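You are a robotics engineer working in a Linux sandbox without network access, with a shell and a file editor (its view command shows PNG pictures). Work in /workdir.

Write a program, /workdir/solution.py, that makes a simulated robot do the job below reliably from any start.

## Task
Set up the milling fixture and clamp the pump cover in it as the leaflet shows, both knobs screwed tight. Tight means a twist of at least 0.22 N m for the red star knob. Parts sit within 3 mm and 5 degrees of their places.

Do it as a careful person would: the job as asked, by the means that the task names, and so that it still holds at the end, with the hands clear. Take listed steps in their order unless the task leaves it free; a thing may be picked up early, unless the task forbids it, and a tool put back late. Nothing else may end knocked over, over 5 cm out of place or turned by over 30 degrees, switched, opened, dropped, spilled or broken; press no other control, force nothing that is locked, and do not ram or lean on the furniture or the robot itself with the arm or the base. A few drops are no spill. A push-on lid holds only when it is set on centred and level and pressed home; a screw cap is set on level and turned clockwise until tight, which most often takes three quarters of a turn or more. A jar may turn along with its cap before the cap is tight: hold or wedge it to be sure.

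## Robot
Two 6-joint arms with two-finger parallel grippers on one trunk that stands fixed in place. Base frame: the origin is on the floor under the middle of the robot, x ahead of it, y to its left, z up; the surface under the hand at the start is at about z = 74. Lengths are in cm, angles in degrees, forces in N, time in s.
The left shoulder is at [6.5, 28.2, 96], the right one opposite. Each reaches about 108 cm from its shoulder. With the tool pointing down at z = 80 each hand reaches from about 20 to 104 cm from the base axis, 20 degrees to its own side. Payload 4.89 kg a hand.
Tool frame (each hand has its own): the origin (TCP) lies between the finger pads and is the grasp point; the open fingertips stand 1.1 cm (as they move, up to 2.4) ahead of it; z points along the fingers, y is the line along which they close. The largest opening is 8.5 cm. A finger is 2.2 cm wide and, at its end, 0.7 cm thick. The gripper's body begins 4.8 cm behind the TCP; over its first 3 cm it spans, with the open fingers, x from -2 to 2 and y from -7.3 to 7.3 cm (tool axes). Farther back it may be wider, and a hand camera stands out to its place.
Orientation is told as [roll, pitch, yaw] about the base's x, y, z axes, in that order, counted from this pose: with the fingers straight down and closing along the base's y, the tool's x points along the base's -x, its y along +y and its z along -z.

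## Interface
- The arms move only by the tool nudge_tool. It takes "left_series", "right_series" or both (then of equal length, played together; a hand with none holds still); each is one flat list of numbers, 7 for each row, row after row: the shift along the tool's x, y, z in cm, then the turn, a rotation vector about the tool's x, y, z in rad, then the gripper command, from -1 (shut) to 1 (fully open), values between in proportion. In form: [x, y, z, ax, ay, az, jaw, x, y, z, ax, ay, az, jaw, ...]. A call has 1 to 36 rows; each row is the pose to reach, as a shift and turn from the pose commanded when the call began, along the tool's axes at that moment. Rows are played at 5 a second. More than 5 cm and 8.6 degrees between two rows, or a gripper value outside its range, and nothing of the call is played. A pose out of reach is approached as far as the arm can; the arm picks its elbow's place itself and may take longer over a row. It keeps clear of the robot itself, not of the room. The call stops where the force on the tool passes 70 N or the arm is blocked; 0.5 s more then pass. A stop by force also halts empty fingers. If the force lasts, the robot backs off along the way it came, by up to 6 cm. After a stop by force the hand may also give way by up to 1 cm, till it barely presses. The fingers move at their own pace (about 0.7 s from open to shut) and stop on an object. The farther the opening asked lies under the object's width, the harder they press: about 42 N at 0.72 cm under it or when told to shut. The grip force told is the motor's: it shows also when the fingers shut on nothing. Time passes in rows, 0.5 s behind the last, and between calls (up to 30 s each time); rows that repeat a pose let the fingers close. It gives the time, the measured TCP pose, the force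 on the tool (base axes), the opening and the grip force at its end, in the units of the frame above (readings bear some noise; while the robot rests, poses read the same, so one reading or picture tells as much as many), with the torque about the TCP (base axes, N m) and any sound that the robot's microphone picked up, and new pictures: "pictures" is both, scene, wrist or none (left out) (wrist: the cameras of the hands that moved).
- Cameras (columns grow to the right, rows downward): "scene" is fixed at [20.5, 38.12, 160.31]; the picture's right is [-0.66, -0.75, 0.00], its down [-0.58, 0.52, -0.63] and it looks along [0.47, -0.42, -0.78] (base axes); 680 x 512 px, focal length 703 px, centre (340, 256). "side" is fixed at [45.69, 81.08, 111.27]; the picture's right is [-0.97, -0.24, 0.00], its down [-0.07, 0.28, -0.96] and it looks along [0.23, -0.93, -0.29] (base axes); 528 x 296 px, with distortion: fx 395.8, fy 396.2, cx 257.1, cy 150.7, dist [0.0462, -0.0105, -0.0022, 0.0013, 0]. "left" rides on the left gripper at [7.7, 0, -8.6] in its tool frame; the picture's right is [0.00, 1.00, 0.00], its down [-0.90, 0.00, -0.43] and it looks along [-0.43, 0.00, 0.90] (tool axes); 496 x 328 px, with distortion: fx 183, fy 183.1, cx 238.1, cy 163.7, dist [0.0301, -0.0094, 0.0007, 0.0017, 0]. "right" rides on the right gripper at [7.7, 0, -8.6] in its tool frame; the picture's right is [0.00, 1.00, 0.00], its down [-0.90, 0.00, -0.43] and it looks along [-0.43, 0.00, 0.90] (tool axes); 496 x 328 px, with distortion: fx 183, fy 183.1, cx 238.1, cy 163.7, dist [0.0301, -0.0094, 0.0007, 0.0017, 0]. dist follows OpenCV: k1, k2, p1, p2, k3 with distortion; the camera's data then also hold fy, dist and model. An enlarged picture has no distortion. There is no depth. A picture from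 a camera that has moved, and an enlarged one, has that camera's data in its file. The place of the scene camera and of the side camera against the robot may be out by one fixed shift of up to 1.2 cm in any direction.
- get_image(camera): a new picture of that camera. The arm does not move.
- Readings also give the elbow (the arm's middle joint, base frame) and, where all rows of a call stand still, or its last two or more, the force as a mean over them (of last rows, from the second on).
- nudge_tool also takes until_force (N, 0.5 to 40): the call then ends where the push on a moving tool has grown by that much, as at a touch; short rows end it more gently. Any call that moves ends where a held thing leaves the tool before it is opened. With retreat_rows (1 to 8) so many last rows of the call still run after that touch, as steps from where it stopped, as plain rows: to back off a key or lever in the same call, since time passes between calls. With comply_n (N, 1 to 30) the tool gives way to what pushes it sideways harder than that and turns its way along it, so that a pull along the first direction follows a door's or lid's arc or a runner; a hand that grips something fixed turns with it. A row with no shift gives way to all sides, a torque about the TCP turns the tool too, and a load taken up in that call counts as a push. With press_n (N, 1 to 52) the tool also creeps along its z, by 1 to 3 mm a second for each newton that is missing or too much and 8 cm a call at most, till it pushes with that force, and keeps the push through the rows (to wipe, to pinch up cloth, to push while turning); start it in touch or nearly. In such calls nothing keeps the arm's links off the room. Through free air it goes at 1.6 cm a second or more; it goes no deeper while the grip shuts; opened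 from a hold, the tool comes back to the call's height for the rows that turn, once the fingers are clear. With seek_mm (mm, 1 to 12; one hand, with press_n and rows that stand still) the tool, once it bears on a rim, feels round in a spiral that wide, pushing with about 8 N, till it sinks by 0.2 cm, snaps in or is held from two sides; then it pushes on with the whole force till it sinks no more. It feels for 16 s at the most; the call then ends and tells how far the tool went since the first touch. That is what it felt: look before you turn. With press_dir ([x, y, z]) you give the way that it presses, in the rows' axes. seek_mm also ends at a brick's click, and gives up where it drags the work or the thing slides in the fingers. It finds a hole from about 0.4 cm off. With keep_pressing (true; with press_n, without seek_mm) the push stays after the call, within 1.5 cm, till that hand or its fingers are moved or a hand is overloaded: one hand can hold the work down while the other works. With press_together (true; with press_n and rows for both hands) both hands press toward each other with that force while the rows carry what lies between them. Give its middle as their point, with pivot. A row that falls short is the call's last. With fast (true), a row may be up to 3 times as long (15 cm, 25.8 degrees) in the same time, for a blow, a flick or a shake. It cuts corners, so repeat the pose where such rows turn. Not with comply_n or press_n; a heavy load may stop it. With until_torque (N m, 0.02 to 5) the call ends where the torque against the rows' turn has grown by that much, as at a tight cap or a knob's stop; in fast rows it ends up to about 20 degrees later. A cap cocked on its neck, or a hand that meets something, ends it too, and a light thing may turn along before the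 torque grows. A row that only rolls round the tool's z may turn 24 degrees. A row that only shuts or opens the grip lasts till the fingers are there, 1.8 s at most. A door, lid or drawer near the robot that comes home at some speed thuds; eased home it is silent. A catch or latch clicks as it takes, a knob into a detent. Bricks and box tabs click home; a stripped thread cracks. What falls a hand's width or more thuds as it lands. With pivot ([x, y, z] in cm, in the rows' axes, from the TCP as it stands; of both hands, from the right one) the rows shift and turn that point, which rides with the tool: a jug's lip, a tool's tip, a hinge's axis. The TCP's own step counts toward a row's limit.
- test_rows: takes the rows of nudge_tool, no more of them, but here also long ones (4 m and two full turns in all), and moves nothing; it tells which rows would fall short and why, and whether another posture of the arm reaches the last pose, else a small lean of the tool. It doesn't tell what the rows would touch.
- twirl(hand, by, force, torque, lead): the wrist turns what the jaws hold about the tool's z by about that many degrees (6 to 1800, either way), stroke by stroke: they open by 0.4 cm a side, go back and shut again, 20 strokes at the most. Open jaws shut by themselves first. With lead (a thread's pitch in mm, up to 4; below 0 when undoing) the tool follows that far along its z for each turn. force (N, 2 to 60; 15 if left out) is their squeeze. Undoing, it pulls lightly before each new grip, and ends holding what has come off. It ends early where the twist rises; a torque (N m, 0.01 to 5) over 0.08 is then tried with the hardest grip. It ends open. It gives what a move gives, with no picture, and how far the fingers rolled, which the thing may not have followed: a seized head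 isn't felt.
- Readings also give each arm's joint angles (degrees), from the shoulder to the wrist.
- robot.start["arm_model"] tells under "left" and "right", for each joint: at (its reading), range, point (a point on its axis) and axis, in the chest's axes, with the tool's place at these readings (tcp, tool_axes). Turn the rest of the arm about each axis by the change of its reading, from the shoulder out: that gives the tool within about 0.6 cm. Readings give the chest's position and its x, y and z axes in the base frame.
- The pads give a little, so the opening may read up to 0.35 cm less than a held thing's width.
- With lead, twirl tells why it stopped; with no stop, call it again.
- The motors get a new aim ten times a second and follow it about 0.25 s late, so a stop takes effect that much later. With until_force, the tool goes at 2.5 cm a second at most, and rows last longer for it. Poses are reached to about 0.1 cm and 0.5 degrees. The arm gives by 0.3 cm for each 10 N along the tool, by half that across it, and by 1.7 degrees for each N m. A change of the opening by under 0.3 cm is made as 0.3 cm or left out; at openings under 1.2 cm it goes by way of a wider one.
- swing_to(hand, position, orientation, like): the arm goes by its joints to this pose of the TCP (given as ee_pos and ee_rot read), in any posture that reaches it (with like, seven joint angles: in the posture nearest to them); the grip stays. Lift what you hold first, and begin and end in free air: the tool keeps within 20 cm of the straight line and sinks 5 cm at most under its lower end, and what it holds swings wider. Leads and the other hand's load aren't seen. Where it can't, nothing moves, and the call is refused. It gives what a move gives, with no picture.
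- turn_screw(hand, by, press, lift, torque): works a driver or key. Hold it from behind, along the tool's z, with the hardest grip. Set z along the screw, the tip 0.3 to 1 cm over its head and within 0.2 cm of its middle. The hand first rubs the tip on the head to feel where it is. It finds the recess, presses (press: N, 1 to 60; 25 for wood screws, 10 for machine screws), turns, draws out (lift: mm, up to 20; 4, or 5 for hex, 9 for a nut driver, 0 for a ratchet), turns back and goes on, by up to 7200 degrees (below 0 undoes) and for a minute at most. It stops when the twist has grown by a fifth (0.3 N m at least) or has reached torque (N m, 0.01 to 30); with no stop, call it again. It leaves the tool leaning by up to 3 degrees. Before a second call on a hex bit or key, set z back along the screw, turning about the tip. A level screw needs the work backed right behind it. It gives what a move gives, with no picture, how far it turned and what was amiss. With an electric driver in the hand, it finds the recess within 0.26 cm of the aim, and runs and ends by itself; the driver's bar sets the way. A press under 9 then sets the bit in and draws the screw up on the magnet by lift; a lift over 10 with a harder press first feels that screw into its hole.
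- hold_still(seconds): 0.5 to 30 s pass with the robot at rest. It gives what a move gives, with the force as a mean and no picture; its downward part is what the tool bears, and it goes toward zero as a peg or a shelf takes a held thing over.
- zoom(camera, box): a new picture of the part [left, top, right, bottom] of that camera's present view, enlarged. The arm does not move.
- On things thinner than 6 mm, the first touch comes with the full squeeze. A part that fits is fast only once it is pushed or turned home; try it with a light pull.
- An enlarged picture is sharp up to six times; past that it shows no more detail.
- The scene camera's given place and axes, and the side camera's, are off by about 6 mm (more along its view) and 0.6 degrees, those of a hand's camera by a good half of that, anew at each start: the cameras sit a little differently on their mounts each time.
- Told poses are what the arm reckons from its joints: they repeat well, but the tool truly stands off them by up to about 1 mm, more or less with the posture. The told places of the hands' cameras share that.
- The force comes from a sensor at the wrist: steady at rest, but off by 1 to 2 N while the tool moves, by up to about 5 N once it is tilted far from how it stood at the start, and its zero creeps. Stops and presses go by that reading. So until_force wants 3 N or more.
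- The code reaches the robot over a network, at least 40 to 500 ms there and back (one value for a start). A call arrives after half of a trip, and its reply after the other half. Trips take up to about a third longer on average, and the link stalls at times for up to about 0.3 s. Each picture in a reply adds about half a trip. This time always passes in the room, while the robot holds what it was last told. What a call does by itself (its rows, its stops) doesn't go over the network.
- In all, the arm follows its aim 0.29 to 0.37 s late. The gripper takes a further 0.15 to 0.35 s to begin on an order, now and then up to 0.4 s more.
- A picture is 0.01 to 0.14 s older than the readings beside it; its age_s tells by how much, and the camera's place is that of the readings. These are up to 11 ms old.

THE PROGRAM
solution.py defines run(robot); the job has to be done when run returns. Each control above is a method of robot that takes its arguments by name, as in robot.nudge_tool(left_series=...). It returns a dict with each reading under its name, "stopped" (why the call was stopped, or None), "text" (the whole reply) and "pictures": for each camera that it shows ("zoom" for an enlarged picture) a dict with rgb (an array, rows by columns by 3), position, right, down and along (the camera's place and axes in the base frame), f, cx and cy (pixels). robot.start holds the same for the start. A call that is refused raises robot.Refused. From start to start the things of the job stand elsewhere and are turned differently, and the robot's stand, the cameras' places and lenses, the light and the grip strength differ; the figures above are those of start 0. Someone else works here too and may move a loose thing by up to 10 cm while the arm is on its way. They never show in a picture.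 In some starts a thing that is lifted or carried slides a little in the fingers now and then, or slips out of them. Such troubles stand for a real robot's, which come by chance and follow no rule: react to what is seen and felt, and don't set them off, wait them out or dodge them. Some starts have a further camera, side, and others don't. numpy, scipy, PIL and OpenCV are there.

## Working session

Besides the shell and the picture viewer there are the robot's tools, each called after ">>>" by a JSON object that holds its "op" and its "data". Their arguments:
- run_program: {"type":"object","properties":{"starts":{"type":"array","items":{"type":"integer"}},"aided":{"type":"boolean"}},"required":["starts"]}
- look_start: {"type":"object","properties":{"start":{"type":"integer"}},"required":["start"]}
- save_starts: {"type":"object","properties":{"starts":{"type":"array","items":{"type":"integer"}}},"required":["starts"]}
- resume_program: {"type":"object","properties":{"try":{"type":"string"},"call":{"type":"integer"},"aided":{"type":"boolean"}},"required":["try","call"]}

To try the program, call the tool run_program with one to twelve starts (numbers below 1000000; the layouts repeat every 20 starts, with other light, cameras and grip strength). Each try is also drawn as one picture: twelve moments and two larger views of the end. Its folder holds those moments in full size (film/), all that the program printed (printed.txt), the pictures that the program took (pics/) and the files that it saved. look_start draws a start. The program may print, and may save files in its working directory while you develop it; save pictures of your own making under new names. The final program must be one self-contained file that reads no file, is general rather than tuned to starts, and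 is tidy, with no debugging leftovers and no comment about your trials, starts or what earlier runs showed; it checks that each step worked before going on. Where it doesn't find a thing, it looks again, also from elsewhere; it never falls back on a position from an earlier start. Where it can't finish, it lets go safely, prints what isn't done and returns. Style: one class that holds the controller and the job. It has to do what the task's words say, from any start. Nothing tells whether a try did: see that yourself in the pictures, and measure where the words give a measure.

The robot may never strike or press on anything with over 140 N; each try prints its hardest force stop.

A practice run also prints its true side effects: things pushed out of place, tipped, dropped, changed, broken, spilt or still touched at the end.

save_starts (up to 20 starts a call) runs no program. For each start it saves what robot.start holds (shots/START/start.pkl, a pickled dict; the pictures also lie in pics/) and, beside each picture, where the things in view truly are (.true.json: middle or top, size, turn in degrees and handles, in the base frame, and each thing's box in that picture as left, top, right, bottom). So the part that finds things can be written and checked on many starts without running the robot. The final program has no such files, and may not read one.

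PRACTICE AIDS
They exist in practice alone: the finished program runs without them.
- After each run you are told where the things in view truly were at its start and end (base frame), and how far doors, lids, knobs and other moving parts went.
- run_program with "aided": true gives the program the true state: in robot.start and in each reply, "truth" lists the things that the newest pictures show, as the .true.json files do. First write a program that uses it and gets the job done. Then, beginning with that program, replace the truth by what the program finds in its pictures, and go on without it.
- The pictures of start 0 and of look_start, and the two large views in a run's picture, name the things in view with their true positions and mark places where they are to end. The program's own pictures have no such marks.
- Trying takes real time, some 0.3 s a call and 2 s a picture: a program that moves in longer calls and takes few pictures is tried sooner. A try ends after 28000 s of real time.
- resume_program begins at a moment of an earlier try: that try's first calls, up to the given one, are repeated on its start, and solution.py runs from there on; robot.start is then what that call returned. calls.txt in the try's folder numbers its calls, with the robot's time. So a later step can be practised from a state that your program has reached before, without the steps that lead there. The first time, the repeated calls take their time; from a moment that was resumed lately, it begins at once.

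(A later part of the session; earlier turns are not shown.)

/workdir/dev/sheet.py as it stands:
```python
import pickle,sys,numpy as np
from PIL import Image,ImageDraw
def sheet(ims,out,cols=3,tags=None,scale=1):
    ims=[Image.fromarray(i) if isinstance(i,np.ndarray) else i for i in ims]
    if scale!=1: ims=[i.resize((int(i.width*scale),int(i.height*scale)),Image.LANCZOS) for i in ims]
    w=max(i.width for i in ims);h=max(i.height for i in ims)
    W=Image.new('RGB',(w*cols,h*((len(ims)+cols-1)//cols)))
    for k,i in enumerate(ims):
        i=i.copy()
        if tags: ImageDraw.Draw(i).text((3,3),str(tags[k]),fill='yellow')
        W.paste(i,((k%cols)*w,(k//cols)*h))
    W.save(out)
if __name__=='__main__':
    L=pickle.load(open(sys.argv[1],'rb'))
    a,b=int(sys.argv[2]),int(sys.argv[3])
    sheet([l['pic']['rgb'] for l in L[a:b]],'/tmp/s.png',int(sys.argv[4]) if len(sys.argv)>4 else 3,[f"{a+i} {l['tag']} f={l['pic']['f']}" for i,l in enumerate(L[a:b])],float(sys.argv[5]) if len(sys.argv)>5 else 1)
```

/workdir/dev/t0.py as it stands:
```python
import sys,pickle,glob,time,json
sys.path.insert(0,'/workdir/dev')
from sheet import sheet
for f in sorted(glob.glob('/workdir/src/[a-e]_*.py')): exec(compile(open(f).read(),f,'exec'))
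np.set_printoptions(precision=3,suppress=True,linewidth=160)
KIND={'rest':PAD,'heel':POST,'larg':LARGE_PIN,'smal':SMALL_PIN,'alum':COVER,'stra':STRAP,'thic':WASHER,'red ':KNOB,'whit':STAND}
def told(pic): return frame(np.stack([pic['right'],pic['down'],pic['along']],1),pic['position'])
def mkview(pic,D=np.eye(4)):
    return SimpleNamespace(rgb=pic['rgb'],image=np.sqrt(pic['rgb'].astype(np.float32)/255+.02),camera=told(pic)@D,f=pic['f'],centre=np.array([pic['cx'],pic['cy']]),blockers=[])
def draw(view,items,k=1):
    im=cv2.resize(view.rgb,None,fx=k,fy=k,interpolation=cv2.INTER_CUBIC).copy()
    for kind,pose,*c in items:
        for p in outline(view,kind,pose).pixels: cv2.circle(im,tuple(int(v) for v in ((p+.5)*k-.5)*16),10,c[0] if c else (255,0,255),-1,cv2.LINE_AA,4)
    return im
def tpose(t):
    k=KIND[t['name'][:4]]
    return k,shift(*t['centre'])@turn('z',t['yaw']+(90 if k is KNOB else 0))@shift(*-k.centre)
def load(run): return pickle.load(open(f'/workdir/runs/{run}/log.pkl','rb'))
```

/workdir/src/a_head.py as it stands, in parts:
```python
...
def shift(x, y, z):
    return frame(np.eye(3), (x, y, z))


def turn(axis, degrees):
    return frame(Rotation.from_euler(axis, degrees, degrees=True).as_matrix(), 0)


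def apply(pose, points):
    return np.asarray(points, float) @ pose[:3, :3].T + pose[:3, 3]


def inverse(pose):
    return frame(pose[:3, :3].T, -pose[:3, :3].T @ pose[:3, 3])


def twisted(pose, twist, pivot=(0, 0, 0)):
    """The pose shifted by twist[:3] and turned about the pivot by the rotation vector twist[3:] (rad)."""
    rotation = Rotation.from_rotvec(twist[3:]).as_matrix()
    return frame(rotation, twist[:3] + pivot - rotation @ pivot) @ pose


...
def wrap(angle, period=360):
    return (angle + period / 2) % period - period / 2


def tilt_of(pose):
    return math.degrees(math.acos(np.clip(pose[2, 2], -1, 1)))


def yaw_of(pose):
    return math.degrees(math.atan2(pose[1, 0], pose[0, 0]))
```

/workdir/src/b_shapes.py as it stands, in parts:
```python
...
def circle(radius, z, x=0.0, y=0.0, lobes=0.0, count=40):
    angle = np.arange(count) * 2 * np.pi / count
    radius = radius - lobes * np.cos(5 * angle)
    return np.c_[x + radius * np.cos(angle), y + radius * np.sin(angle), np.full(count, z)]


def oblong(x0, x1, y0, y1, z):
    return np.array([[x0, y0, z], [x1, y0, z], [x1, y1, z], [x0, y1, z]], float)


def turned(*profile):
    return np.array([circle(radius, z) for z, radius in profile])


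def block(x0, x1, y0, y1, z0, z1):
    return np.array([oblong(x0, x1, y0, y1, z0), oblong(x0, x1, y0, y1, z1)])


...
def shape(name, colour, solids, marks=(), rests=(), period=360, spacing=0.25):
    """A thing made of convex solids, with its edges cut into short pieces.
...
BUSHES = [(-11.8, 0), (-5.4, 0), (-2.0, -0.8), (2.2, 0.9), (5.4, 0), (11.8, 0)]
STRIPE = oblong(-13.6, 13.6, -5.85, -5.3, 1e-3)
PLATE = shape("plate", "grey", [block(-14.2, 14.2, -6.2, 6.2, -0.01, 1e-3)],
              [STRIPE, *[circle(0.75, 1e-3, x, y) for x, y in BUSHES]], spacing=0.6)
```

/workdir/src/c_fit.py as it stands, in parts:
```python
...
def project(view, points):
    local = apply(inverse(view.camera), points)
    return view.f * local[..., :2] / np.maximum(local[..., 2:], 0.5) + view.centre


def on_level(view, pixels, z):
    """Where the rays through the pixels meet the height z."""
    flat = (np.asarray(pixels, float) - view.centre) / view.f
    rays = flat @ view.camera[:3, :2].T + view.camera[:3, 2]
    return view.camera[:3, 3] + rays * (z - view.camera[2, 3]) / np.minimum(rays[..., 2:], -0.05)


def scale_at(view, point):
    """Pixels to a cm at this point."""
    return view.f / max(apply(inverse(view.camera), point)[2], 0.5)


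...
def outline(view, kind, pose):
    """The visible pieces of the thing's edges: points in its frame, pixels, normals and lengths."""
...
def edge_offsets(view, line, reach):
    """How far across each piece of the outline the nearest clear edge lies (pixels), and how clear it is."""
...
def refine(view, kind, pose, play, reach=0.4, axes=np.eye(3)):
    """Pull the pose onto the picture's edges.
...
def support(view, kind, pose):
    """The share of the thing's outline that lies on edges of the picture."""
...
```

View /tmp/s.png

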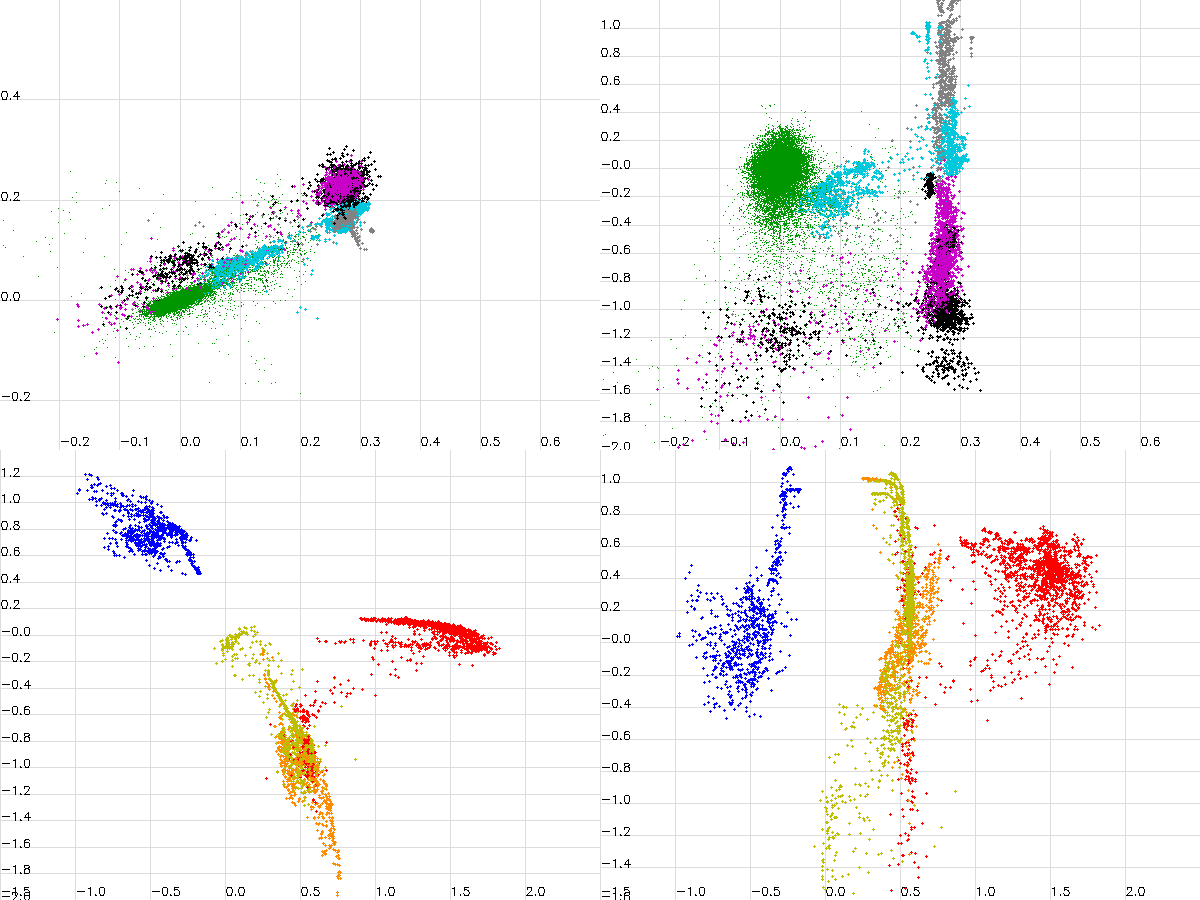

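```bash
cd /workdir/src; cat > d_find.py <<'EOF'
# ---------------------------------------------------------------- finding things in a picture

def ramp(value, zero, one):
    return np.clip((value - zero) / (one - zero), 0, 1)


def hues(rgb):
    """Per pixel: red and blue against green, and the brightness, as logarithms."""
    level = np.log(cv2.GaussianBlur(rgb.astype(np.float32), (0, 0), 0.8) + 4)
    return np.dstack([level[..., 0] - level[..., 1], level[..., 2] - level[..., 1], level.max(2)])


def table_hue(rgb, known=(-0.29, -0.15, 4.6)):
    hue = hues(rgb)
    green = (np.abs(hue - known) < (0.12, 0.14, 0.9)).all(2)
    return np.median(hue[green], axis=0) if green.mean() > 0.08 else np.array(known)


def colour_maps(rgb, table):
    """Per pixel, from 0 to 1, how much it looks like each colour of the parts, and like the table."""
    a, b, light = np.moveaxis((hues(rgb) - table).astype(np.float32), 2, 0)
    red = ramp(a + 0.4 * b, 0.5, 0.75)
    yellow = ramp(b - 0.5 * a, -0.15, -0.4) * (1 - red)
    blue = ramp(b - a, 0.35, 0.65) * ramp(light, -0.9, -0.6)
    plain = 1 - np.maximum.reduce([red, yellow, blue])
    neutral, dark = ramp(a, 0.05, 0.19), ramp(light, -0.6, -0.9)
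    return {"red": red, "yellow": yellow, "blue": blue, "green": plain * (1 - neutral) * (1 - dark),
            "grey": plain * neutral * ramp(light, -0.6, -0.3),
            "black": plain * np.maximum(neutral * ramp(light, 0.25, -0.05), dark)}


def paint(view, solids, canvas=None, value=1):
    """Fill the convex solids (corners in the base frame) in a picture of the view's size."""
    canvas = np.zeros(view.image.shape[:2], np.uint8) if canvas is None else canvas
    for corners in solids:
        pixels = np.round(project(view, corners) * 8).astype(np.int32)
        cv2.fillConvexPoly(canvas, cv2.convexHull(pixels), value, shift=3)
    return canvas


def silhouette(view, kind, pose):
    return paint(view, [apply(pose, corners) for corners in kind.solids])


def grown(mask, pixels):
    size = 2 * int(round(abs(pixels))) + 1
    brush = cv2.getStructuringElement(cv2.MORPH_ELLIPSE, (size, size))
    return (cv2.dilate if pixels > 0 else cv2.erode)(mask.astype(np.uint8), brush) > 0


def edge_field(image):
    """Per pixel, the direction of an edge as a vector at twice its angle; its length is near 1 on a clear edge."""
    soft = cv2.GaussianBlur(image, (0, 0), 0.7)
    dx, dy = cv2.Sobel(soft, -1, 1, 0, scale=1 / 8), cv2.Sobel(soft, -1, 0, 1, scale=1 / 8)
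    xx, yy, xy = (dx * dx).sum(2), (dy * dy).sum(2), (dx * dy).sum(2)
    return np.dstack([xx - yy, 2 * xy]) / (xx + yy + 0.025 ** 2)[..., None]


def close_up(view, kind, point, radius):
    """The part of the view round a point, at a size that suits the thing, with the signs of it per pixel."""
    density = float(np.clip(26 / kind.radius, 5, 10))
    zoom = density / scale_at(view, point)
    half = int((1.2 * kind.radius + radius + 0.6) * density)
    warp = np.c_[np.eye(2) * zoom, half - zoom * project(view, point)]

    def cut(layer, border):
        layer = cv2.GaussianBlur(layer, (0, 0), 0.4 / zoom) if zoom < 0.7 else layer
        return cv2.warpAffine(layer, warp, (2 * half + 1, 2 * half + 1), borderMode=border)

    image = cut(view.image, cv2.BORDER_REPLICATE)
    edges = edge_field(image) * cut((~view.fingers).astype(np.float32), cv2.BORDER_CONSTANT)[..., None]
    colour = cut((view.colours[kind.colour] - 0.5) * view.open[kind.colour], cv2.BORDER_CONSTANT)
    return SimpleNamespace(image=image, camera=view.camera, f=view.f * zoom, centre=view.centre * zoom + warp[:, 2],
                           blockers=[], signs=np.dstack([edges, colour]).astype(np.float32), density=density)


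def colour_template(small, kind, pose):
    inside = silhouette(small, kind, pose) > 0
    around = grown(inside, 0.5 * small.density) & ~inside
    return inside / max(inside.sum(), 1) - around / max(around.sum(), 1)


def slide(small, kind, pose, radius):
    """Slide the thing over its level, by up to the radius, to where it suits best: (how well, the pose)."""
    line = outline(small, kind, pose)
    template = np.zeros_like(small.signs)
    x, y = np.round(line.pixels).astype(int).T
    nx, ny = line.normals.T
    np.add.at(template[..., :2], (y, x), np.c_[nx * nx - ny * ny, 2 * nx * ny] * line.length[:, None])
    template /= max(line.length.sum(), 1)
    template[..., 2] = colour_template(small, kind, pose)
    room = int(radius * small.density) + 1
    _, best, _, place = cv2.minMaxLoc(cv2.matchTemplate(small.signs, template[room:-room, room:-room], cv2.TM_CCORR))
    middle = apply(pose, kind.centre)
    return best, shift(*(on_level(small, project(small, middle) + place - room, middle[2]) - middle)) @ pose


def quality(view, kind, pose):
    """From 0 to 1, how well the thing in this pose agrees with the picture's edges and colours."""
    small = close_up(view, kind, apply(pose, kind.centre), 0)
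    contrast = float((colour_template(small, kind, pose) * small.signs[..., 2]).sum())
    return 0.7 * support(view, kind, pose) + 0.3 * contrast


def resting(kind, rest, yaw, x, y, level):
    """The pose of a thing that lies on the level with its middle over (x, y)."""
    pose = turn("z", yaw) @ rest @ shift(*-kind.centre)
    return shift(x, y, level - apply(pose, kind.corners)[:, 2].min()) @ pose


FLAT = (0.5, 0.5, 0.05, 0.1, 0.1, 8)
LOOSE = (0.6, 0.6, 0.6, 10, 10, 10)


def sighting(view, kind, pose):
    return SimpleNamespace(kind=kind, pose=pose, quality=quality(view, kind, pose), middle=apply(pose, kind.centre))


def best_of(sightings):
    return max(sightings, key=lambda seen: seen.quality)


def recognise(view, kind, pixel, level, radius, enough=0.85):
    """The best sighting of a thing that rests on the level, near this pixel."""
    small = close_up(view, kind, on_level(view, pixel, level + 1), radius)
    found = []
    for rest in kind.rests:
        span = kind.period if abs(rest[2, 2]) > 0.99 else 360
        height = apply(resting(kind, rest, 0, 0, 0, level), kind.centre)[2]
        x, y, _ = on_level(view, pixel, height)
        trials = [slide(small, kind, resting(kind, rest, yaw, x, y, level), radius)
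                  for yaw in np.arange(0, max(span, 1), min(15, 28 / kind.radius))]
        trials.sort(key=lambda trial: -trial[0])
        other_ways = [t for t in trials if abs(wrap(yaw_of(t[1] @ inverse(trials[0][1])))) > 90]
        for _, pose in trials[:1] + other_ways[:1]:
            found.append(sighting(view, kind, refine(view, kind, pose, FLAT, 0.3)))
        if best_of(found).quality > enough:
            break
    return best_of(found)


EOF
cat >> /workdir/dev/t0.py <<'EOF'
def mkview(pic,D=np.eye(4),table=(-0.29,-0.15,4.6)):
    v=SimpleNamespace(rgb=pic['rgb'],image=np.sqrt(pic['rgb'].astype(np.float32)/255+.02),camera=told(pic)@D,f=pic['f'],centre=np.array([pic['cx'],pic['cy']]),blockers=[])
    v.colours=colour_maps(v.rgb,table_hue(v.rgb,table)); v.fingers=np.zeros(v.rgb.shape[:2],bool); v.open={c:~v.fingers for c in v.colours}
    return v
EOF
cat > /tmp/c1.py <<'EOF'
exec(open('/workdir/dev/t0.py').read())
CAL={}
for run in sorted(glob.glob('/workdir/runs/009*')+glob.glob('/workdir/runs/010*')):
    run=run.split('/')[-1]; L=load(run); n=int(run.split('start')[1])
    for h in('left','right'):
        S=[l for l in L if l['tag']=='cal' and l['cam']==h][:3]
        p=np.array(S[1]['last'][h+'_ee_pos']); P0=shift(round(p[0]/2.5)*2.5,round(p[1]/5)*5,77.2)@turn('z',-90)
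        lines=[];ims=[];sup=[]
        for l in S:
            v=mkview(l['pic'])
            T=slide(close_up(v,PLATE,P0[:3,3],2.5),PLATE,P0,2.5)[1]
            best=max((refine(v,PLATE,shift(*(v.camera[:3,3]-T[:3,3])*k)@T,(.3,.3,.3,.5,.5,.5),.25) for k in(-.06,-.03,0,.03,.06)),key=lambda T:support(v,PLATE,T))
            line=outline(v,PLATE,best); off,cl=edge_offsets(v,line,2.5); sup.append(support(v,PLATE,best))
            lines.append((v,line,line.pixels+off[:,None]*line.normals,cl))
        def res(x,bush=False):
            out=[]
            for v,line,tg,cl in lines:
                w=SimpleNamespace(**{**vars(v),'camera':v.camera@twisted(np.eye(4),x[:6])})
                T=twisted(P0,np.r_[x[6:8],0,0,0,x[8]],P0[:3,3])
                out.append(((project(w,apply(T,line.points))-tg)*line.normals).sum(1)*cl)
            return np.concatenate(out)
        r=least_squares(res,np.zeros(9),loss='cauchy',f_scale=.5,x_scale='jac')
        x=r.x; T=twisted(P0,np.r_[x[6:8],0,0,0,x[8]],P0[:3,3]); CAL[run,h]=(twisted(np.eye(4),x[:6]),T)
        print(run,h,np.array(sup).round(2),x[:3].round(2),np.degrees(x[3:6]).round(2),T[:3,3].round(2),np.degrees(x[8:]).round(2),np.median(abs(r.fun)).round(2))
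pickle.dump(CAL,open('/tmp/cal.pkl','wb'))
EOF
cd /workdir; time python3 /tmp/c1.py
```

```text
009_start10 left [0.1  0.09 0.09] [-2.87  1.82  1.06] [  1.56  15.11 -32.05] [64.71  4.58 77.2 ] [35.29] 0.18
009_start10 right [0.14 0.08 0.09] [ 0.7  -0.27 -0.67] [-0.35 -1.72  3.13] [64.43  2.46 77.2 ] [-3.63] 0.21
009_start12 left [0.96 0.98 0.77] [-0.19  0.02  0.33] [ 0.19 -0.18 -0.  ] [62.48 -4.99 77.2 ] [-0.03] 0.12
009_start12 right [0.96 0.98 0.87] [ 0.13 -0.24 -0.12] [-0.08  0.12  0.67] [62.37 -4.95 77.2 ] [-0.39] 0.14
009_start16 left [0.47 0.79 0.8 ] [ 2.76 -0.5   0.35] [-0.25 -9.22 20.36] [ 52.14 -11.04  77.2 ] [-22.31] 0.14
009_start16 right [0.95 0.99 0.99] [0.27 0.03 0.29] [-0.07 -0.46  0.62] [ 52.41 -10.1   77.2 ] [-0.98] 0.1
009_start3 left [0.94 0.98 0.98] [ 0.06 -0.14 -0.23] [-0.07 -0.4   0.48] [57.55  0.03 77.2 ] [-0.35] 0.12
009_start3 right [0.74 0.81 0.8 ] [-4.78  0.81  1.42] [ -0.    15.21 -31.5 ] [56.1  2.2 77.2] [35.13] 0.16
009_start7 left [0.95 0.98 0.99] [-0.37 -0.03 -0.03] [-0.31  0.07  0.38] [62.51 -9.85 77.2 ] [0.36] 0.1
009_start7 right [0.95 0.98 0.98] [ 0.5  -0.09  0.21] [-0.09  0.15  0.38] [62.59 -9.97 77.2 ] [-0.18] 0.12
009_start9 left [0.65 0.73 0.78] [-8.19  3.06  1.42] [ -0.41  26.89 -56.52] [49.75  0.52 77.2 ] [62.32] 0.29
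009_start9 right [0.7  0.77 0.8 ] [-7.23  2.05  1.32] [  0.04  23.01 -48.55] [50.21  0.46 77.2 ] [53.72] 0.09
010_start1 left [0.96 0.98 0.99] [ 0.43 -0.38  0.29] [0.03 0.06 0.42] [62.56  0.04 77.2 ] [0.11] 0.11
010_start1 right [0.56 0.81 0.82] [-2.   -0.97  0.95] [ -0.45   6.34 -12.92] [62.05  1.56 77.2 ] [14.07] 0.36
010_start11 left [0.95 0.99 0.99] [-0.07 -0.22  0.11] [-0.28  0.02 -0.22] [57.52  0.13 77.2 ] [0.45] 0.12
010_start11 right [0.95 0.97 0.97] [ 0.34 -0.49  0.18] [-0.19 -0.18 -0.15] [57.62 -0.   77.2 ] [-0.11] 0.11
010_start13 left [0.53 0.8  0.8 ] [ 2.29 -0.82 -0.72] [-1.41 -5.91 13.27] [62.18  3.77 77.2 ] [-14.8] 0.38
010_start13 right [0.96 0.98 0.98] [ 0.2  -0.12 -0.2 ] [-0.43 -0.11 -0.33] [62.44  5.04 77.2 ] [-0.13] 0.12
010_start14 left [0.48 0.8  0.81] [-3.9  -0.61  0.47] [ -0.07  11.15 -22.43] [51.94  6.18 77.2 ] [24.99] 0.15
010_start14 right [0.95 0.87 0.97] [ 0.21 -0.14  0.25] [-0.25  0.33  0.16] [52.53  4.84 77.2 ] [-0.34] 0.17
010_start15 left [0.95 0.99 0.99] [0.29 0.28 0.09] [ 0.14 -0.04 -0.16] [72.42 -5.03 77.2 ] [0.01] 0.11
010_start15 right [0.94 0.97 0.97] [ 0.2  -0.19 -0.27] [-0.05  0.12  0.31] [72.52 -4.99 77.2 ] [0.13] 0.16
010_start2 left [0.96 0.81 0.8 ] [4.29 0.33 0.95] [ -0.07 -14.03  29.33] [66.43 -1.85 77.2 ] [-32.18] 0.13
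010_start2 right [0.78 0.78 0.78] [-4.25  0.2   1.36] [  0.11  12.75 -26.14] [66.58  2.06 77.2 ] [29.3] 0.27
010_start4 left [0.82 0.8  0.81] [-3.87  0.51  1.11] [ -0.1   13.4  -28.31] [56.32  2.06 77.2 ] [31.41] 0.14
010_start4 right [0.95 0.82 0.81] [-2.89  0.41  0.86] [ -0.31  10.02 -21.24] [56.97  1.6  77.2 ] [23.43] 0.13
010_start5 left [0.83 0.8  0.81] [-4.32  0.79  1.16] [  0.01  13.82 -28.13] [71.57  6.47 77.2 ] [31.49] 0.24
010_start5 right [0.5  0.79 0.8 ] [-3.59 -1.57  0.4 ] [ -2.59   9.54 -14.3 ] [72.03  6.41 77.2 ] [16.] 0.41
010_start6 left [0.94 0.96 0.97] [-0.28 -0.18  0.06] [ 0.09 -0.33  0.16] [72.51  0.04 77.2 ] [-0.65] 0.16
010_start6 right [0.95 0.96 0.97] [0.02 0.13 0.18] [ 0.03 -0.31  0.01] [72.56 -0.05 77.2 ] [0.02] 0.11
010_start8 left [0.96 0.99 0.99] [-0.11 -0.15  0.19] [-0.59 -0.19  0.22] [72.45 -5.06 77.2 ] [-0.34] 0.11
010_start8 right [0.95 0.97 0.78] [ 0.3  -0.1   0.44] [ 0.1  -0.32  0.3 ] [72.58 -4.9  77.2 ] [-0.37] 0.11
real	0m23.349s
user	0m29.925s
sys	0m0.243s
```

```bash
cd /workdir; python3 - <<'EOF'
s=open('src/b_shapes.py').read()
s=s.replace('''PLATE = shape("plate", "grey", [block(-14.2, 14.2, -6.2, 6.2, -0.01, 1e-3)],
              [STRIPE, *[circle(0.75, 1e-3, x, y) for x, y in BUSHES]], spacing=0.6)
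''','''BUSH_ROW = shape("bushes", "black", [turned((0, 0.75), (1e-3, 0.75)) + (x, y, 0) for x, y in BUSHES])
PLATE = shape("plate", "grey", [block(-14.2, 14.2, -6.2, 6.2, 0, 1e-3)],
              [STRIPE, *[circle(0.75, 1e-3, x, y) for x, y in BUSHES]], spacing=0.6)
''')
open('src/b_shapes.py','w').write(s)
s=open('src/d_find.py').read()
s+='''def plate_in(view, guess, radius):
    """A sighting of the plate that goes by this picture alone: first by the bushes, then by all its lines."""
    small = close_up(view, BUSH_ROW, guess[:3, 3], radius)
    ray = view.camera[:3, 3] - guess[:3, 3]
    trials = [slide(small, BUSH_ROW, shift(*ray * nearer) @ guess, radius) for nearer in np.arange(-0.09, 0.1, 0.015)]
    pose = refine(view, BUSH_ROW, max(trials, key=lambda trial: trial[0])[1], (0.3, 0.3, 0.3, 0.3, 0.3, 2), 0.4)
    return sighting(view, PLATE, refine(view, PLATE, pose, (0.2, 0.2, 0.2, 0.5, 0.5, 0.5), 0.15))


'''
open('src/d_find.py','w').write(s)
s=open('/tmp/c1.py').read()
a=s.index("            T=slide("); b=s.index("            line=outline")
s=s[:a]+"            best=plate_in(v,P0,2.5).pose\n"+s[b:]
s=s.replace("np.r_[x[6:8],0,0,0,x[8]]","np.r_[x[6:8],0,0,0,0]").replace("lines=[];","P0=shift(*{'009_start9':(1,2,0),'009_start10':(-2,-2,0)}.get(run,(0,0,0)))@P0\n        if run in('009_start9','009_start10'): P0=shift(*plate_in(mkview(S[0]['pic']),P0,7).pose[:2,3],77.2)@turn('z',-90)\n        lines=[];")
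open('/tmp/c1.py','w').write(s)
EOF
time python3 /tmp/c1.py
```

```text
009_start10 left [0.99 0.92 0.94] [ 0.17 -0.11  0.63] [-0.41 -0.24  0.01] [62.54  0.02 77.2 ] [0.] 0.12
009_start10 right [0.99 0.92 0.93] [0.25 0.1  0.69] [ 0.03 -0.28  0.09] [62.48 -0.09 77.2 ] [0.] 0.13
009_start12 left [0.96 0.98 0.98] [-0.21 -0.    0.33] [ 0.11 -0.13 -0.02] [62.48 -4.98 77.2 ] [0.] 0.12
009_start12 right [0.96 0.98 0.98] [ 0.06 -0.24 -0.11] [-0.11  0.32  0.33] [62.38 -4.93 77.2 ] [0.] 0.13
009_start16 left [0.95 0.98 0.98] [-0.35  0.07  0.63] [-0.28  0.11  0.13] [ 52.55 -10.06  77.2 ] [0.] 0.14
009_start16 right [0.95 0.99 0.99] [0.21 0.02 0.29] [-0.09 -0.24 -0.3 ] [ 52.41 -10.09  77.2 ] [0.] 0.13
009_start3 left [0.94 0.98 0.98] [ 0.03 -0.14 -0.23] [-0.07 -0.32  0.16] [57.55  0.04 77.2 ] [0.] 0.12
009_start3 right [0.94 0.98 0.98] [-0.3  -0.13  0.97] [-0.07  0.11  0.19] [57.5  -0.09 77.2 ] [0.] 0.12
009_start7 left [0.95 0.98 0.99] [-0.35 -0.04 -0.03] [-0.31 -0.02  0.72] [62.51 -9.86 77.2 ] [0.] 0.1
009_start7 right [0.95 0.98 0.98] [ 0.49 -0.09  0.21] [-0.09  0.19  0.21] [62.59 -9.96 77.2 ] [0.] 0.12
009_start9 left [0.88 0.92 0.91] [-0.03  0.03 -0.08] [-0.4   0.02 -0.34] [52.5  -4.96 77.2 ] [0.] 0.21
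009_start9 right [0.95 0.98 0.98] [-0.07 -0.18  0.18] [ 0.18  0.02 -0.02] [52.49 -5.   77.2 ] [0.] 0.13
010_start1 left [0.96 0.98 0.99] [ 0.44 -0.38  0.29] [0.04 0.03 0.52] [62.56  0.04 77.2 ] [0.] 0.1
010_start1 right [0.97 0.98 0.99] [ 0.14 -0.32  1.24] [-0.51  0.   -0.33] [62.45  0.   77.2 ] [0.] 0.13
010_start11 left [0.95 0.99 0.99] [-0.04 -0.22  0.11] [-0.28 -0.09  0.2 ] [57.52  0.12 77.2 ] [0.] 0.13
010_start11 right [0.95 0.97 0.97] [ 0.33 -0.49  0.18] [-0.19 -0.16 -0.25] [57.62  0.   77.2 ] [0.] 0.11
010_start13 left [0.96 0.98 0.98] [-0.12 -0.04  0.95] [-0.3  -0.05 -0.07] [62.5   4.96 77.2 ] [0.] 0.11
010_start13 right [0.96 0.98 0.98] [ 0.19 -0.12 -0.2 ] [-0.43 -0.08 -0.45] [62.44  5.04 77.2 ] [0.] 0.12
010_start14 left [0.96 0.98 0.98] [-0.05 -0.33  0.58] [-0.09  0.13  0.05] [52.5   5.01 77.2 ] [0.] 0.11
010_start14 right [0.95 0.97 0.97] [ 0.19 -0.16  0.25] [-0.28  0.41 -0.15] [52.53  4.85 77.2 ] [0.] 0.17
010_start15 left [0.95 0.99 0.99] [0.29 0.28 0.09] [ 0.14 -0.05 -0.16] [72.42 -5.03 77.2 ] [0.] 0.11
010_start15 right [0.94 0.97 0.97] [ 0.21 -0.18 -0.27] [-0.05  0.09  0.42] [72.52 -5.   77.2 ] [0.] 0.16
010_start2 left [0.96 0.99 0.99] [-0.1  -0.33  0.63] [-0.08 -0.1   0.3 ] [67.46  0.05 77.2 ] [0.] 0.13
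010_start2 right [0.93 0.96 0.96] [-0.29 -0.52  0.99] [0.03 0.08 0.29] [67.59  0.01 77.2 ] [0.] 0.19
010_start4 left [0.95 0.99 0.99] [ 0.29 -0.02  0.84] [-0.07 -0.3  -0.01] [57.39  0.06 77.2 ] [0.] 0.12
010_start4 right [0.95 0.98 0.98] [0.15 0.1  0.72] [-0.35 -0.18 -0.12] [57.54  0.09 77.2 ] [0.] 0.11
010_start5 left [0.96 0.98 0.98] [-0.24  0.02  0.77] [-0.07  0.09  0.24] [72.51  4.97 77.2 ] [0.] 0.12
010_start5 right [0.95 0.97 0.98] [ 0.04 -0.17  1.01] [ 0.07 -0.44 -0.54] [72.45  5.03 77.2 ] [0.] 0.11
010_start6 left [0.94 0.96 0.97] [-0.32 -0.18  0.06] [ 0.1  -0.17 -0.44] [72.51  0.05 77.2 ] [0.] 0.18
010_start6 right [0.95 0.96 0.97] [0.03 0.13 0.18] [ 0.04 -0.31  0.03] [72.56 -0.06 77.2 ] [0.] 0.11
010_start8 left [0.96 0.99 0.99] [-0.13 -0.14  0.19] [-0.59 -0.1  -0.1 ] [72.45 -5.05 77.2 ] [0.] 0.12
010_start8 right [0.95 0.97 0.98] [ 0.23 -0.07  0.44] [ 0.15 -0.12 -0.02] [72.59 -4.88 77.2 ] [0.] 0.12
real	0m31.978s
user	0m37.683s
sys	0m0.323s
```

```bash
cat > /tmp/r1.py <<'EOF'
exec(open('/workdir/dev/t0.py').read())
CAL=pickle.load(open('/tmp/cal.pkl','rb'))
from collections import defaultdict
E=defaultdict(list); ims=[]; tags=[]
for run in sorted(glob.glob('/workdir/runs/009*')):
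    run=run.split('/')[-1]; L=load(run)
    for l in L:
        if not l['tag'].startswith(('hover','close')): continue
        v=mkview(l['pic'],CAL[run,l['cam']][0])
        p=np.array(l['last'][l['cam']+'_ee_pos'])
        t=min([t for t in l['truth'] if t['name'] in l['tag']],key=lambda t:np.linalg.norm(p-t['centre']))
        k,T0=tpose(t); t0=time.time()
        s=recognise(v,k,project(v,np.array(t['centre'])+(.4,-.3,0)),74,1.2); dt=time.time()-t0
        T=refine(v,k,s.pose,(.5,.5,.5,.01,.01,2),.2); q=quality(v,k,T)
        ok=abs(tilt_of(s.pose)-t['tilt'])<5 and (not k.period or abs(wrap(yaw_of(s.pose)-yaw_of(T0),k.period))<5)
        if not ok or t['tilt']: print('odd',run,l['tag'],t['tilt'],round(tilt_of(s.pose)),round(s.quality,2),s.middle-t['centre'],round(dt,2))
        else: E[k.name,l['tag'][:5]].append([*(s.middle-t['centre'])[:2],*(apply(T,k.centre)-t['centre']),s.quality,q,dt])
        if (run=='009_start7' and l['tag'][:5]=='close') or not ok: ims.append(draw(v,[(k,T)])); tags.append(f'{run} {l["tag"]} {q:.2f}')
for key,e in sorted(E.items()):
    e=np.array(e); print(f'{key[0]:11s}',key[1],len(e),'mean',e.mean(0).round(2),'sd',e.std(0)[:5].round(2),'minq',e[:,5].min().round(2))
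sheet(ims[:20],'/tmp/s.png',4,tags,.85)
EOF
cd /workdir; time python3 /tmp/r1.py
```

```text
odd 009_start10 hover rest pad 180 180 0.81 [-0.051 -0.046 -0.012] 0.19
odd 009_start10 close rest pad 180 180 0.66 [-0.005 -0.192 -0.017] 0.21
odd 009_start10 hover strap clamp 0 180 0.86 [-0.067 -0.127 -0.007] 0.53
odd 009_start10 hover strap clamp 0 180 0.85 [-0.016 -0.119 -0.028] 0.52
odd 009_start12 close rest pad 0 61 0.64 [ 0.779  0.031 -0.312] 0.31
odd 009_start12 hover strap clamp 0 180 0.86 [-0.149  0.063 -0.016] 0.53
odd 009_start12 close strap clamp 0 180 0.78 [-0.254  0.172 -0.044] 0.56
odd 009_start12 hover strap clamp 0 180 0.79 [-0.141  0.014 -0.009] 0.55
odd 009_start12 close strap clamp 0 180 0.76 [-0.188  0.015 -0.093] 0.57
odd 009_start16 hover heel post 0 180 0.67 [ 0.374 -0.066  0.007] 0.22
odd 009_start16 hover heel post 0 180 0.7 [ 0.419 -0.014  0.006] 0.23
odd 009_start16 hover strap clamp 0 180 0.8 [-0.104 -0.102 -0.022] 0.94
odd 009_start16 hover strap clamp 0 180 0.84 [-0.119 -0.146 -0.004] 0.94
odd 009_start3 hover heel post 90 90 0.79 [ 0.184  0.174 -0.001] 0.24
odd 009_start3 close heel post 90 90 0.77 [ 0.123  0.229 -0.03 ] 0.27
odd 009_start3 hover heel post 0 180 0.69 [ 0.358 -0.039  0.001] 0.25
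odd 009_start3 hover strap clamp 0 180 0.8 [-0.014 -0.003 -0.025] 0.93
odd 009_start7 hover large locating pin 75 90 0.8 [ 0.016  0.167 -0.203] 0.68
odd 009_start7 close large locating pin 75 90 0.75 [ 0.006  0.15  -0.199] 0.72
odd 009_start7 hover strap clamp 0 180 0.85 [ 0.044 -0.003 -0.009] 0.94
odd 009_start7 hover strap clamp 0 180 0.86 [ 0.049 -0.043 -0.   ] 0.92
odd 009_start7 close strap clamp 0 180 0.81 [-0.04   0.019 -0.021] 0.97
odd 009_start9 close rest pad 0 61 0.64 [ 0.568  0.591 -0.31 ] 0.38
odd 009_start9 hover heel post 0 180 0.66 [0.304 0.008 0.008] 0.26
odd 009_start9 hover rest pad 180 180 0.68 [-0.04   0.011 -0.012] 0.34
odd 009_start9 close rest pad 180 180 0.54 [-0.138  0.066 -0.016] 0.38
odd 009_start9 hover heel post 0 180 0.71 [0.338 0.017 0.009] 0.25
odd 009_start9 hover strap clamp 0 180 0.84 [ 0.031  0.115 -0.009] 0.94
odd 009_start9 hover strap clamp 0 180 0.84 [ 0.057  0.009 -0.01 ] 0.96
heel post   close 11 mean [-0.06  0.04  0.02  0.04 -0.14  0.63  0.64  0.23] sd [0.07 0.08 0.06 0.06 0.06] minq 0.58
heel post   hover 6 mean [-0.05  0.03 -0.02  0.03 -0.07  0.67  0.68  0.18] sd [0.05 0.07 0.09 0.07 0.1 ] minq 0.64
large pin   close 5 mean [ 0.    0.06  0.1   0.02 -0.22  0.71  0.72  0.58] sd [0.09 0.05 0.09 0.05 0.18] minq 0.69
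large pin   hover 5 mean [ 0.02  0.03  0.1   0.03 -0.23  0.77  0.78  0.58] sd [0.03 0.03 0.04 0.03 0.08] minq 0.73
pin stand   hover 6 mean [ 0.04  0.02  0.05  0.02 -0.15  0.95  0.95  0.24] sd [0.05 0.07 0.05 0.07 0.03] minq 0.94
pump cover  close 6 mean [-0.02 -0.03 -0.01 -0.03 -0.22  0.86  0.87  0.96] sd [0.07 0.07 0.06 0.07 0.03] minq 0.83
pump cover  hover 6 mean [-0.02 -0.03  0.01 -0.03 -0.21  0.87  0.89  0.83] sd [0.07 0.08 0.07 0.08 0.02] minq 0.83
rest pad    close 8 mean [-0.07  0.05  0.14  0.04 -0.32  0.7   0.74  0.31] sd [0.05 0.11 0.11 0.07 0.09] minq 0.65
rest pad    hover 10 mean [ 0.01  0.03  0.07  0.03 -0.17  0.79  0.8   0.29] sd [0.05 0.06 0.05 0.07 0.05] minq 0.71
small pin   close 6 mean [ 0.01  0.03  0.02  0.03 -0.02  0.79  0.8   0.57] sd [0.05 0.06 0.05 0.06 0.03] minq 0.72
small pin   hover 6 mean [ 0.02  0.01  0.04  0.01 -0.08  0.77  0.77  0.53] sd [0.06 0.07 0.06 0.07 0.07] minq 0.71
star knob   close 12 mean [-0.12 -0.03 -0.28 -0.06  0.55  0.65  0.85  0.45] sd [0.09 0.11 0.15 0.26 0.03] minq 0.61
star knob   hover 12 mean [-0.06 -0.03 -0.33 -0.02  0.93  0.71  0.85  0.39] sd [0.06 0.06 0.06 0.05 0.06] minq 0.67
strap       close 9 mean [-0.01 -0.03  0.07 -0.04 -0.39  0.75  0.85  0.88] sd [0.07 0.08 0.08 0.08 0.04] minq 0.67
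strap       hover 1 mean [ 0.06 -0.09  0.13 -0.07 -0.34  0.81  0.84  0.95] sd [0. 0. 0. 0. 0.] minq 0.81
washer      close 12 mean [-0.08 -0.05  0.03 -0.06 -0.42  0.73  0.87  0.13] sd [0.08 0.09 0.11 0.11 0.15] minq 0.61
washer      hover 12 mean [-0.04 -0.04  0.1  -0.05 -0.55  0.8   0.87  0.11] sd [0.08 0.09 0.09 0.09 0.05] minq 0.77
real	1m24.849s
user	1m24.792s
sys	0m0.237s
```

View /tmp/s.png

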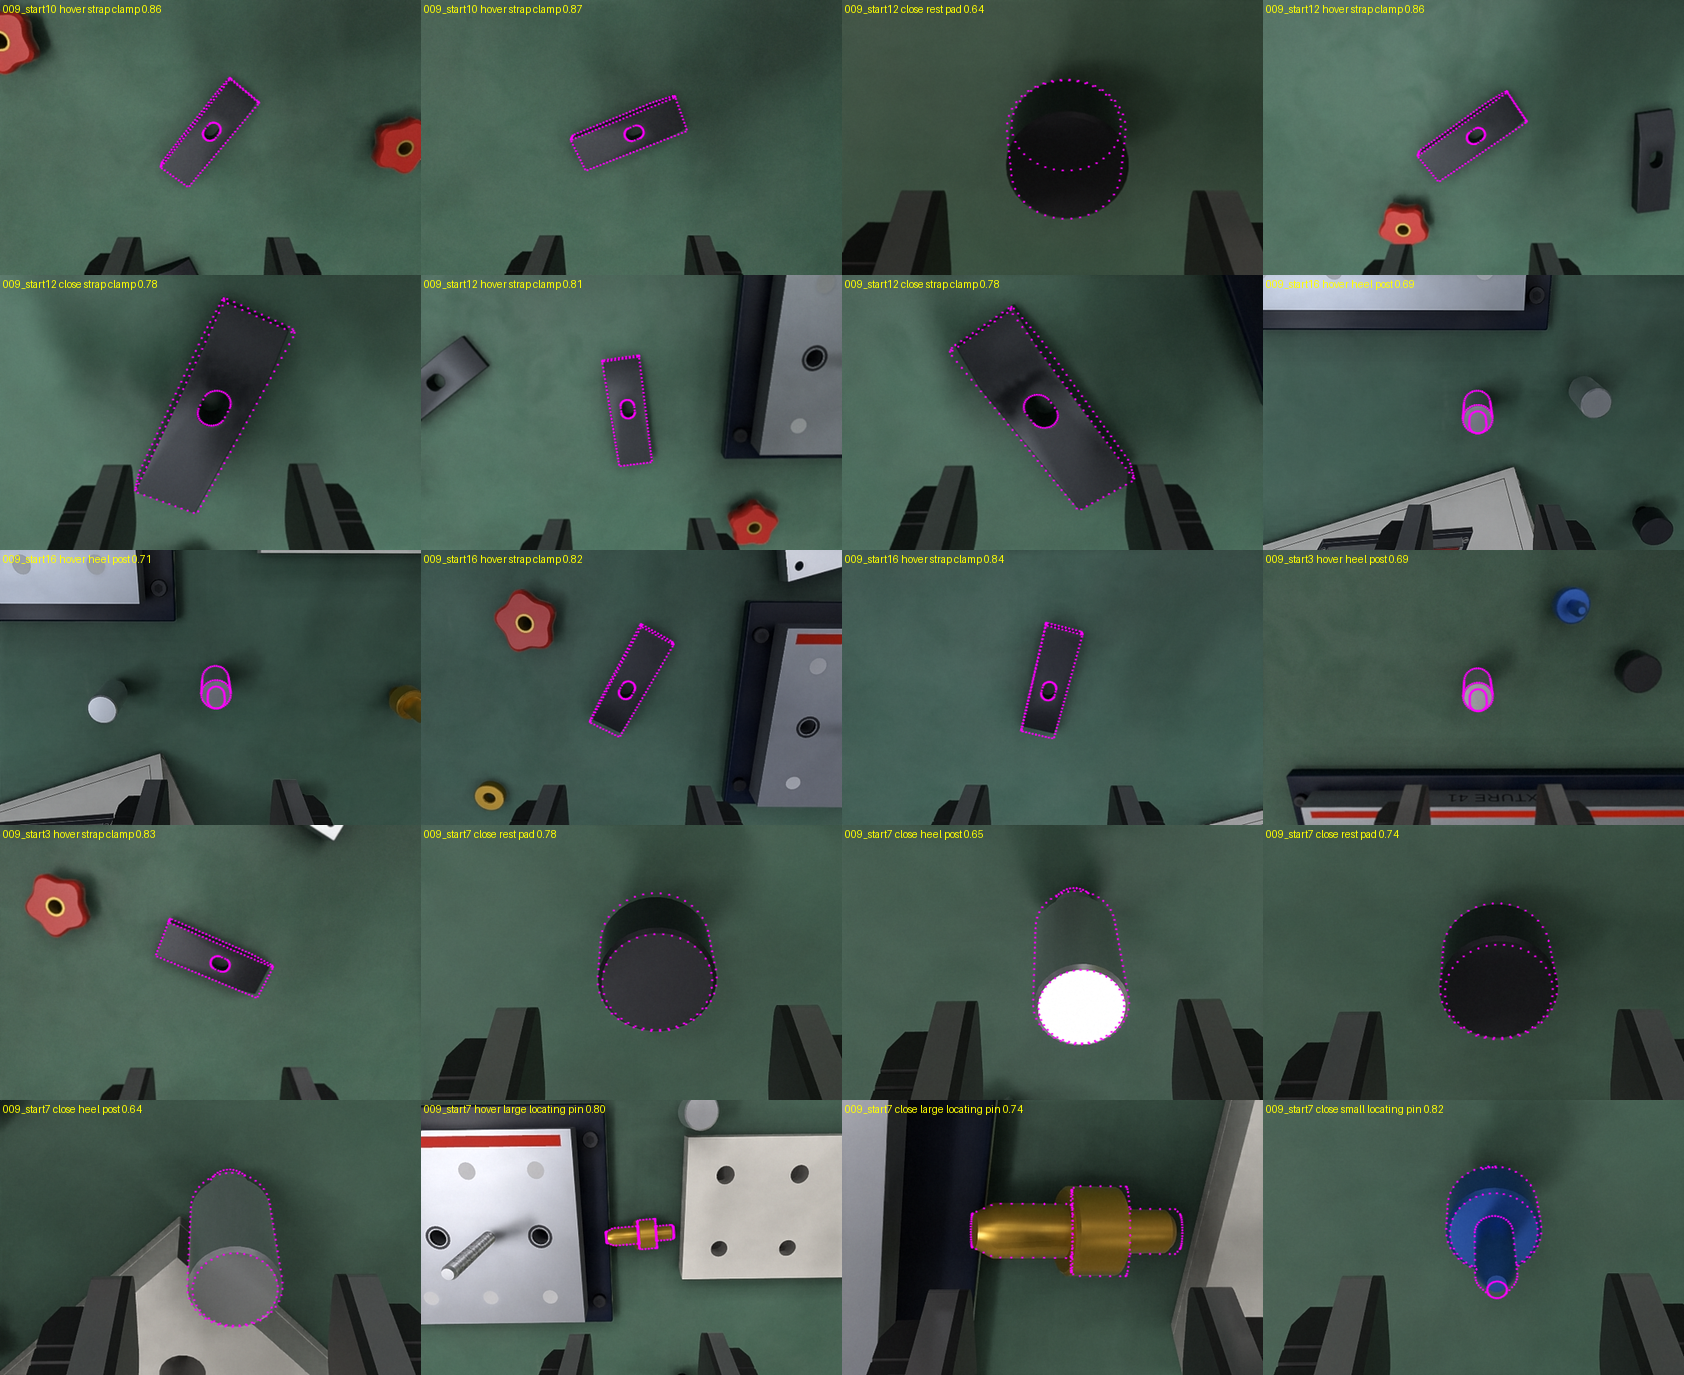

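```bash
cd /workdir; sed -i 's/77\.2/77.4/g' /tmp/c1.py; python3 /tmp/c1.py | awk '{print $1,$2,$6,$7,$8,$9,$10}' | head -8; cat > /tmp/dims.py <<'EOF'
exec(open('/workdir/dev/t0.py').read())
CAL=pickle.load(open('/tmp/cal.pkl','rb'))
def sp(L,c=.1): return turned((0,.5-c),(c,.5),(L,.5))
def slot2(z,r,x,h):
    g=circle(r,z); g[:,0]+=x+h*np.sign(g[:,0]); return g
M={
'rest':(dict(L=1.4,r=1.2,c=.1,H=3.0),lambda L,r,c,H:shape('p','black',[sp(L),turned((L,r),(H-c,r),(H,r-c))],period=0)),
'heel':(dict(L=1.4,r=.9,c=.1,H=4.6),lambda L,r,c,H:shape('p','grey',[sp(L),turned((L,r),(H-c,r),(H,r-c))],period=0)),
'larg':(dict(L=1.4,r=1.,c=.08,C=2.6,s=.6,t=4.1,e=.38),lambda L,r,c,C,s,t,e:shape('p','yellow',[sp(L),turned((L,r),(C-c,r),(C,r-c)),turned((C,s),(t,s),(4.6,e))],period=0)),
'smal':(dict(L=1.4,r=1.,c=.08,C=2.6,s=.4,t=4.1,e=.18),lambda L,r,c,C,s,t,e:shape('p','blue',[sp(L),turned((L,r),(C-c,r),(C,r-c)),turned((C,s),(t,s),(4.6,e))],period=0)),
'thic':(dict(r=1.11,H=.8,h=.45),lambda r,H,h:shape('p','yellow',[turned((0,r),(H,r))],[circle(h,H)],period=0)),
'red ':(dict(r=1.69,l=.18,z0=1.25,z1=2.1,k=.9,H=2.3,h=.43,b=.55),lambda r,l,z0,z1,k,H,h,b:shape('p','red',[turned((0,.85),(1.2,.95)),np.array([circle(r*q,z,lobes=l*q,count=60) for z,q in((z0,1),(z1,1),(H,k))])],[circle(h,H),circle(b,H)],period=72)),
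'stra':(dict(a=3.73,b=1.18,n=.55,x=-2.2,H=1.2,r=.465,c=-.4,h=.19),lambda a,b,n,x,H,r,c,h:shape('p','black',[np.array([oblong(q,a,-b,b,z) for q,z in((-a,0),(-a,n),(x,H))])],[slot2(H,r,c,h)])),
}
for key in sys.argv[1:]:
    key=key.ljust(4); P,mk=M[key]; V=[]
    for run in sorted(glob.glob('/workdir/runs/009*')):
        run=run.split('/')[-1]
        for l in load(run):
            if l['tag'].startswith('close '+key):
                p=np.array(l['last'][l['cam']+'_ee_pos'])
                t=min([t for t in l['truth'] if t['name'] in l['tag']],key=lambda t:np.linalg.norm(p-t['centre']))
                if not t['tilt']: V.append([mkview(l['pic'],CAL[run,l['cam']][0]),tpose(t)[1]])
    def cost(P,reach=.06,keep=False):
        k=mk(**P); c=0
        for x in V:
            T=refine(x[0],k,x[1],(.3,.3,.001,.01,.01,2),reach)
            if keep: x[1]=T
            line=outline(x[0],k,T); o,cl=edge_offsets(x[0],line,6); c+=np.average(cl*(np.exp(-.5*(o/1)**2)+np.exp(-.5*(o/3)**2))/2,weights=line.length)
        return c/len(V)
    cost(P,.3,True); best=cost(P,.1,True); print(key,'start',round(best,3))
    for d in(.06,.03,.015):
        for n in P:
            for s in(1,-1):
                while True:
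                    Q={**P,n:P[n]+s*d}
                    try: c=cost(Q) if min(v for m,v in Q.items() if not(key=='stra' and m in'xc'))>.01 else 0
                    except Exception: c=0
                    if c>best+.001: P,best=Q,c
                    else: break
        cost(P,.1,True)
    print(key,round(best,3),{n:round(v,3) for n,v in P.items()},flush=True)
EOF
(OMP_NUM_THREADS=1 python3 /tmp/dims.py rest heel larg smal & OMP_NUM_THREADS=1 python3 /tmp/dims.py thic red stra; wait)
```

```text
009_start10 left [ 0.17 -0.02 0.45] [-0.41
009_start10 right [0.25 0.19 0.51] [ 0.03
009_start12 left [-0.21 0.08 0.15] [ 0.11
009_start12 right [ 0.06 -0.16 -0.29] [-0.11
009_start16 left [-0.35 0.16 0.45] [-0.28 0.1
009_start16 right [0.21 0.11 0.11] [-0.08 -0.24
009_start3 left [ 0.03 -0.05 -0.41] [-0.07
009_start3 right [-0.3 -0.04 0.79] [-0.07 0.11
thic start 0.732
thic 0.781 {'r': 1.14, 'H': 0.74, 'h': 0.525}
rest start 0.707
rest 0.755 {'L': 1.4, 'r': 1.2, 'c': 0.07, 'H': 2.985}
heel start 0.638
heel 0.728 {'L': 1.355, 'r': 0.9, 'c': 0.07, 'H': 4.555}
larg start 0.756
larg 0.758 {'L': 1.4, 'r': 1.0, 'c': 0.08, 'C': 2.615, 's': 0.6, 't': 4.1, 'e': 0.38}
red  start 0.71
red  0.835 {'r': 1.69, 'l': 0.195, 'z0': 1.205, 'z1': 2.19, 'k': 0.9, 'H': 2.375, 'h': 0.43, 'b': 0.55}
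smal start 0.815
smal 0.817 {'L': 1.385, 'r': 1.0, 'c': 0.08, 'C': 2.6, 's': 0.4, 't': 4.1, 'e': 0.18}
stra start 0.833
stra 0.851 {'a': 3.73, 'b': 1.18, 'n': 0.49, 'x': -2.2, 'H': 1.2, 'r': 0.48, 'c': -0.445, 'h': 0.19}
```

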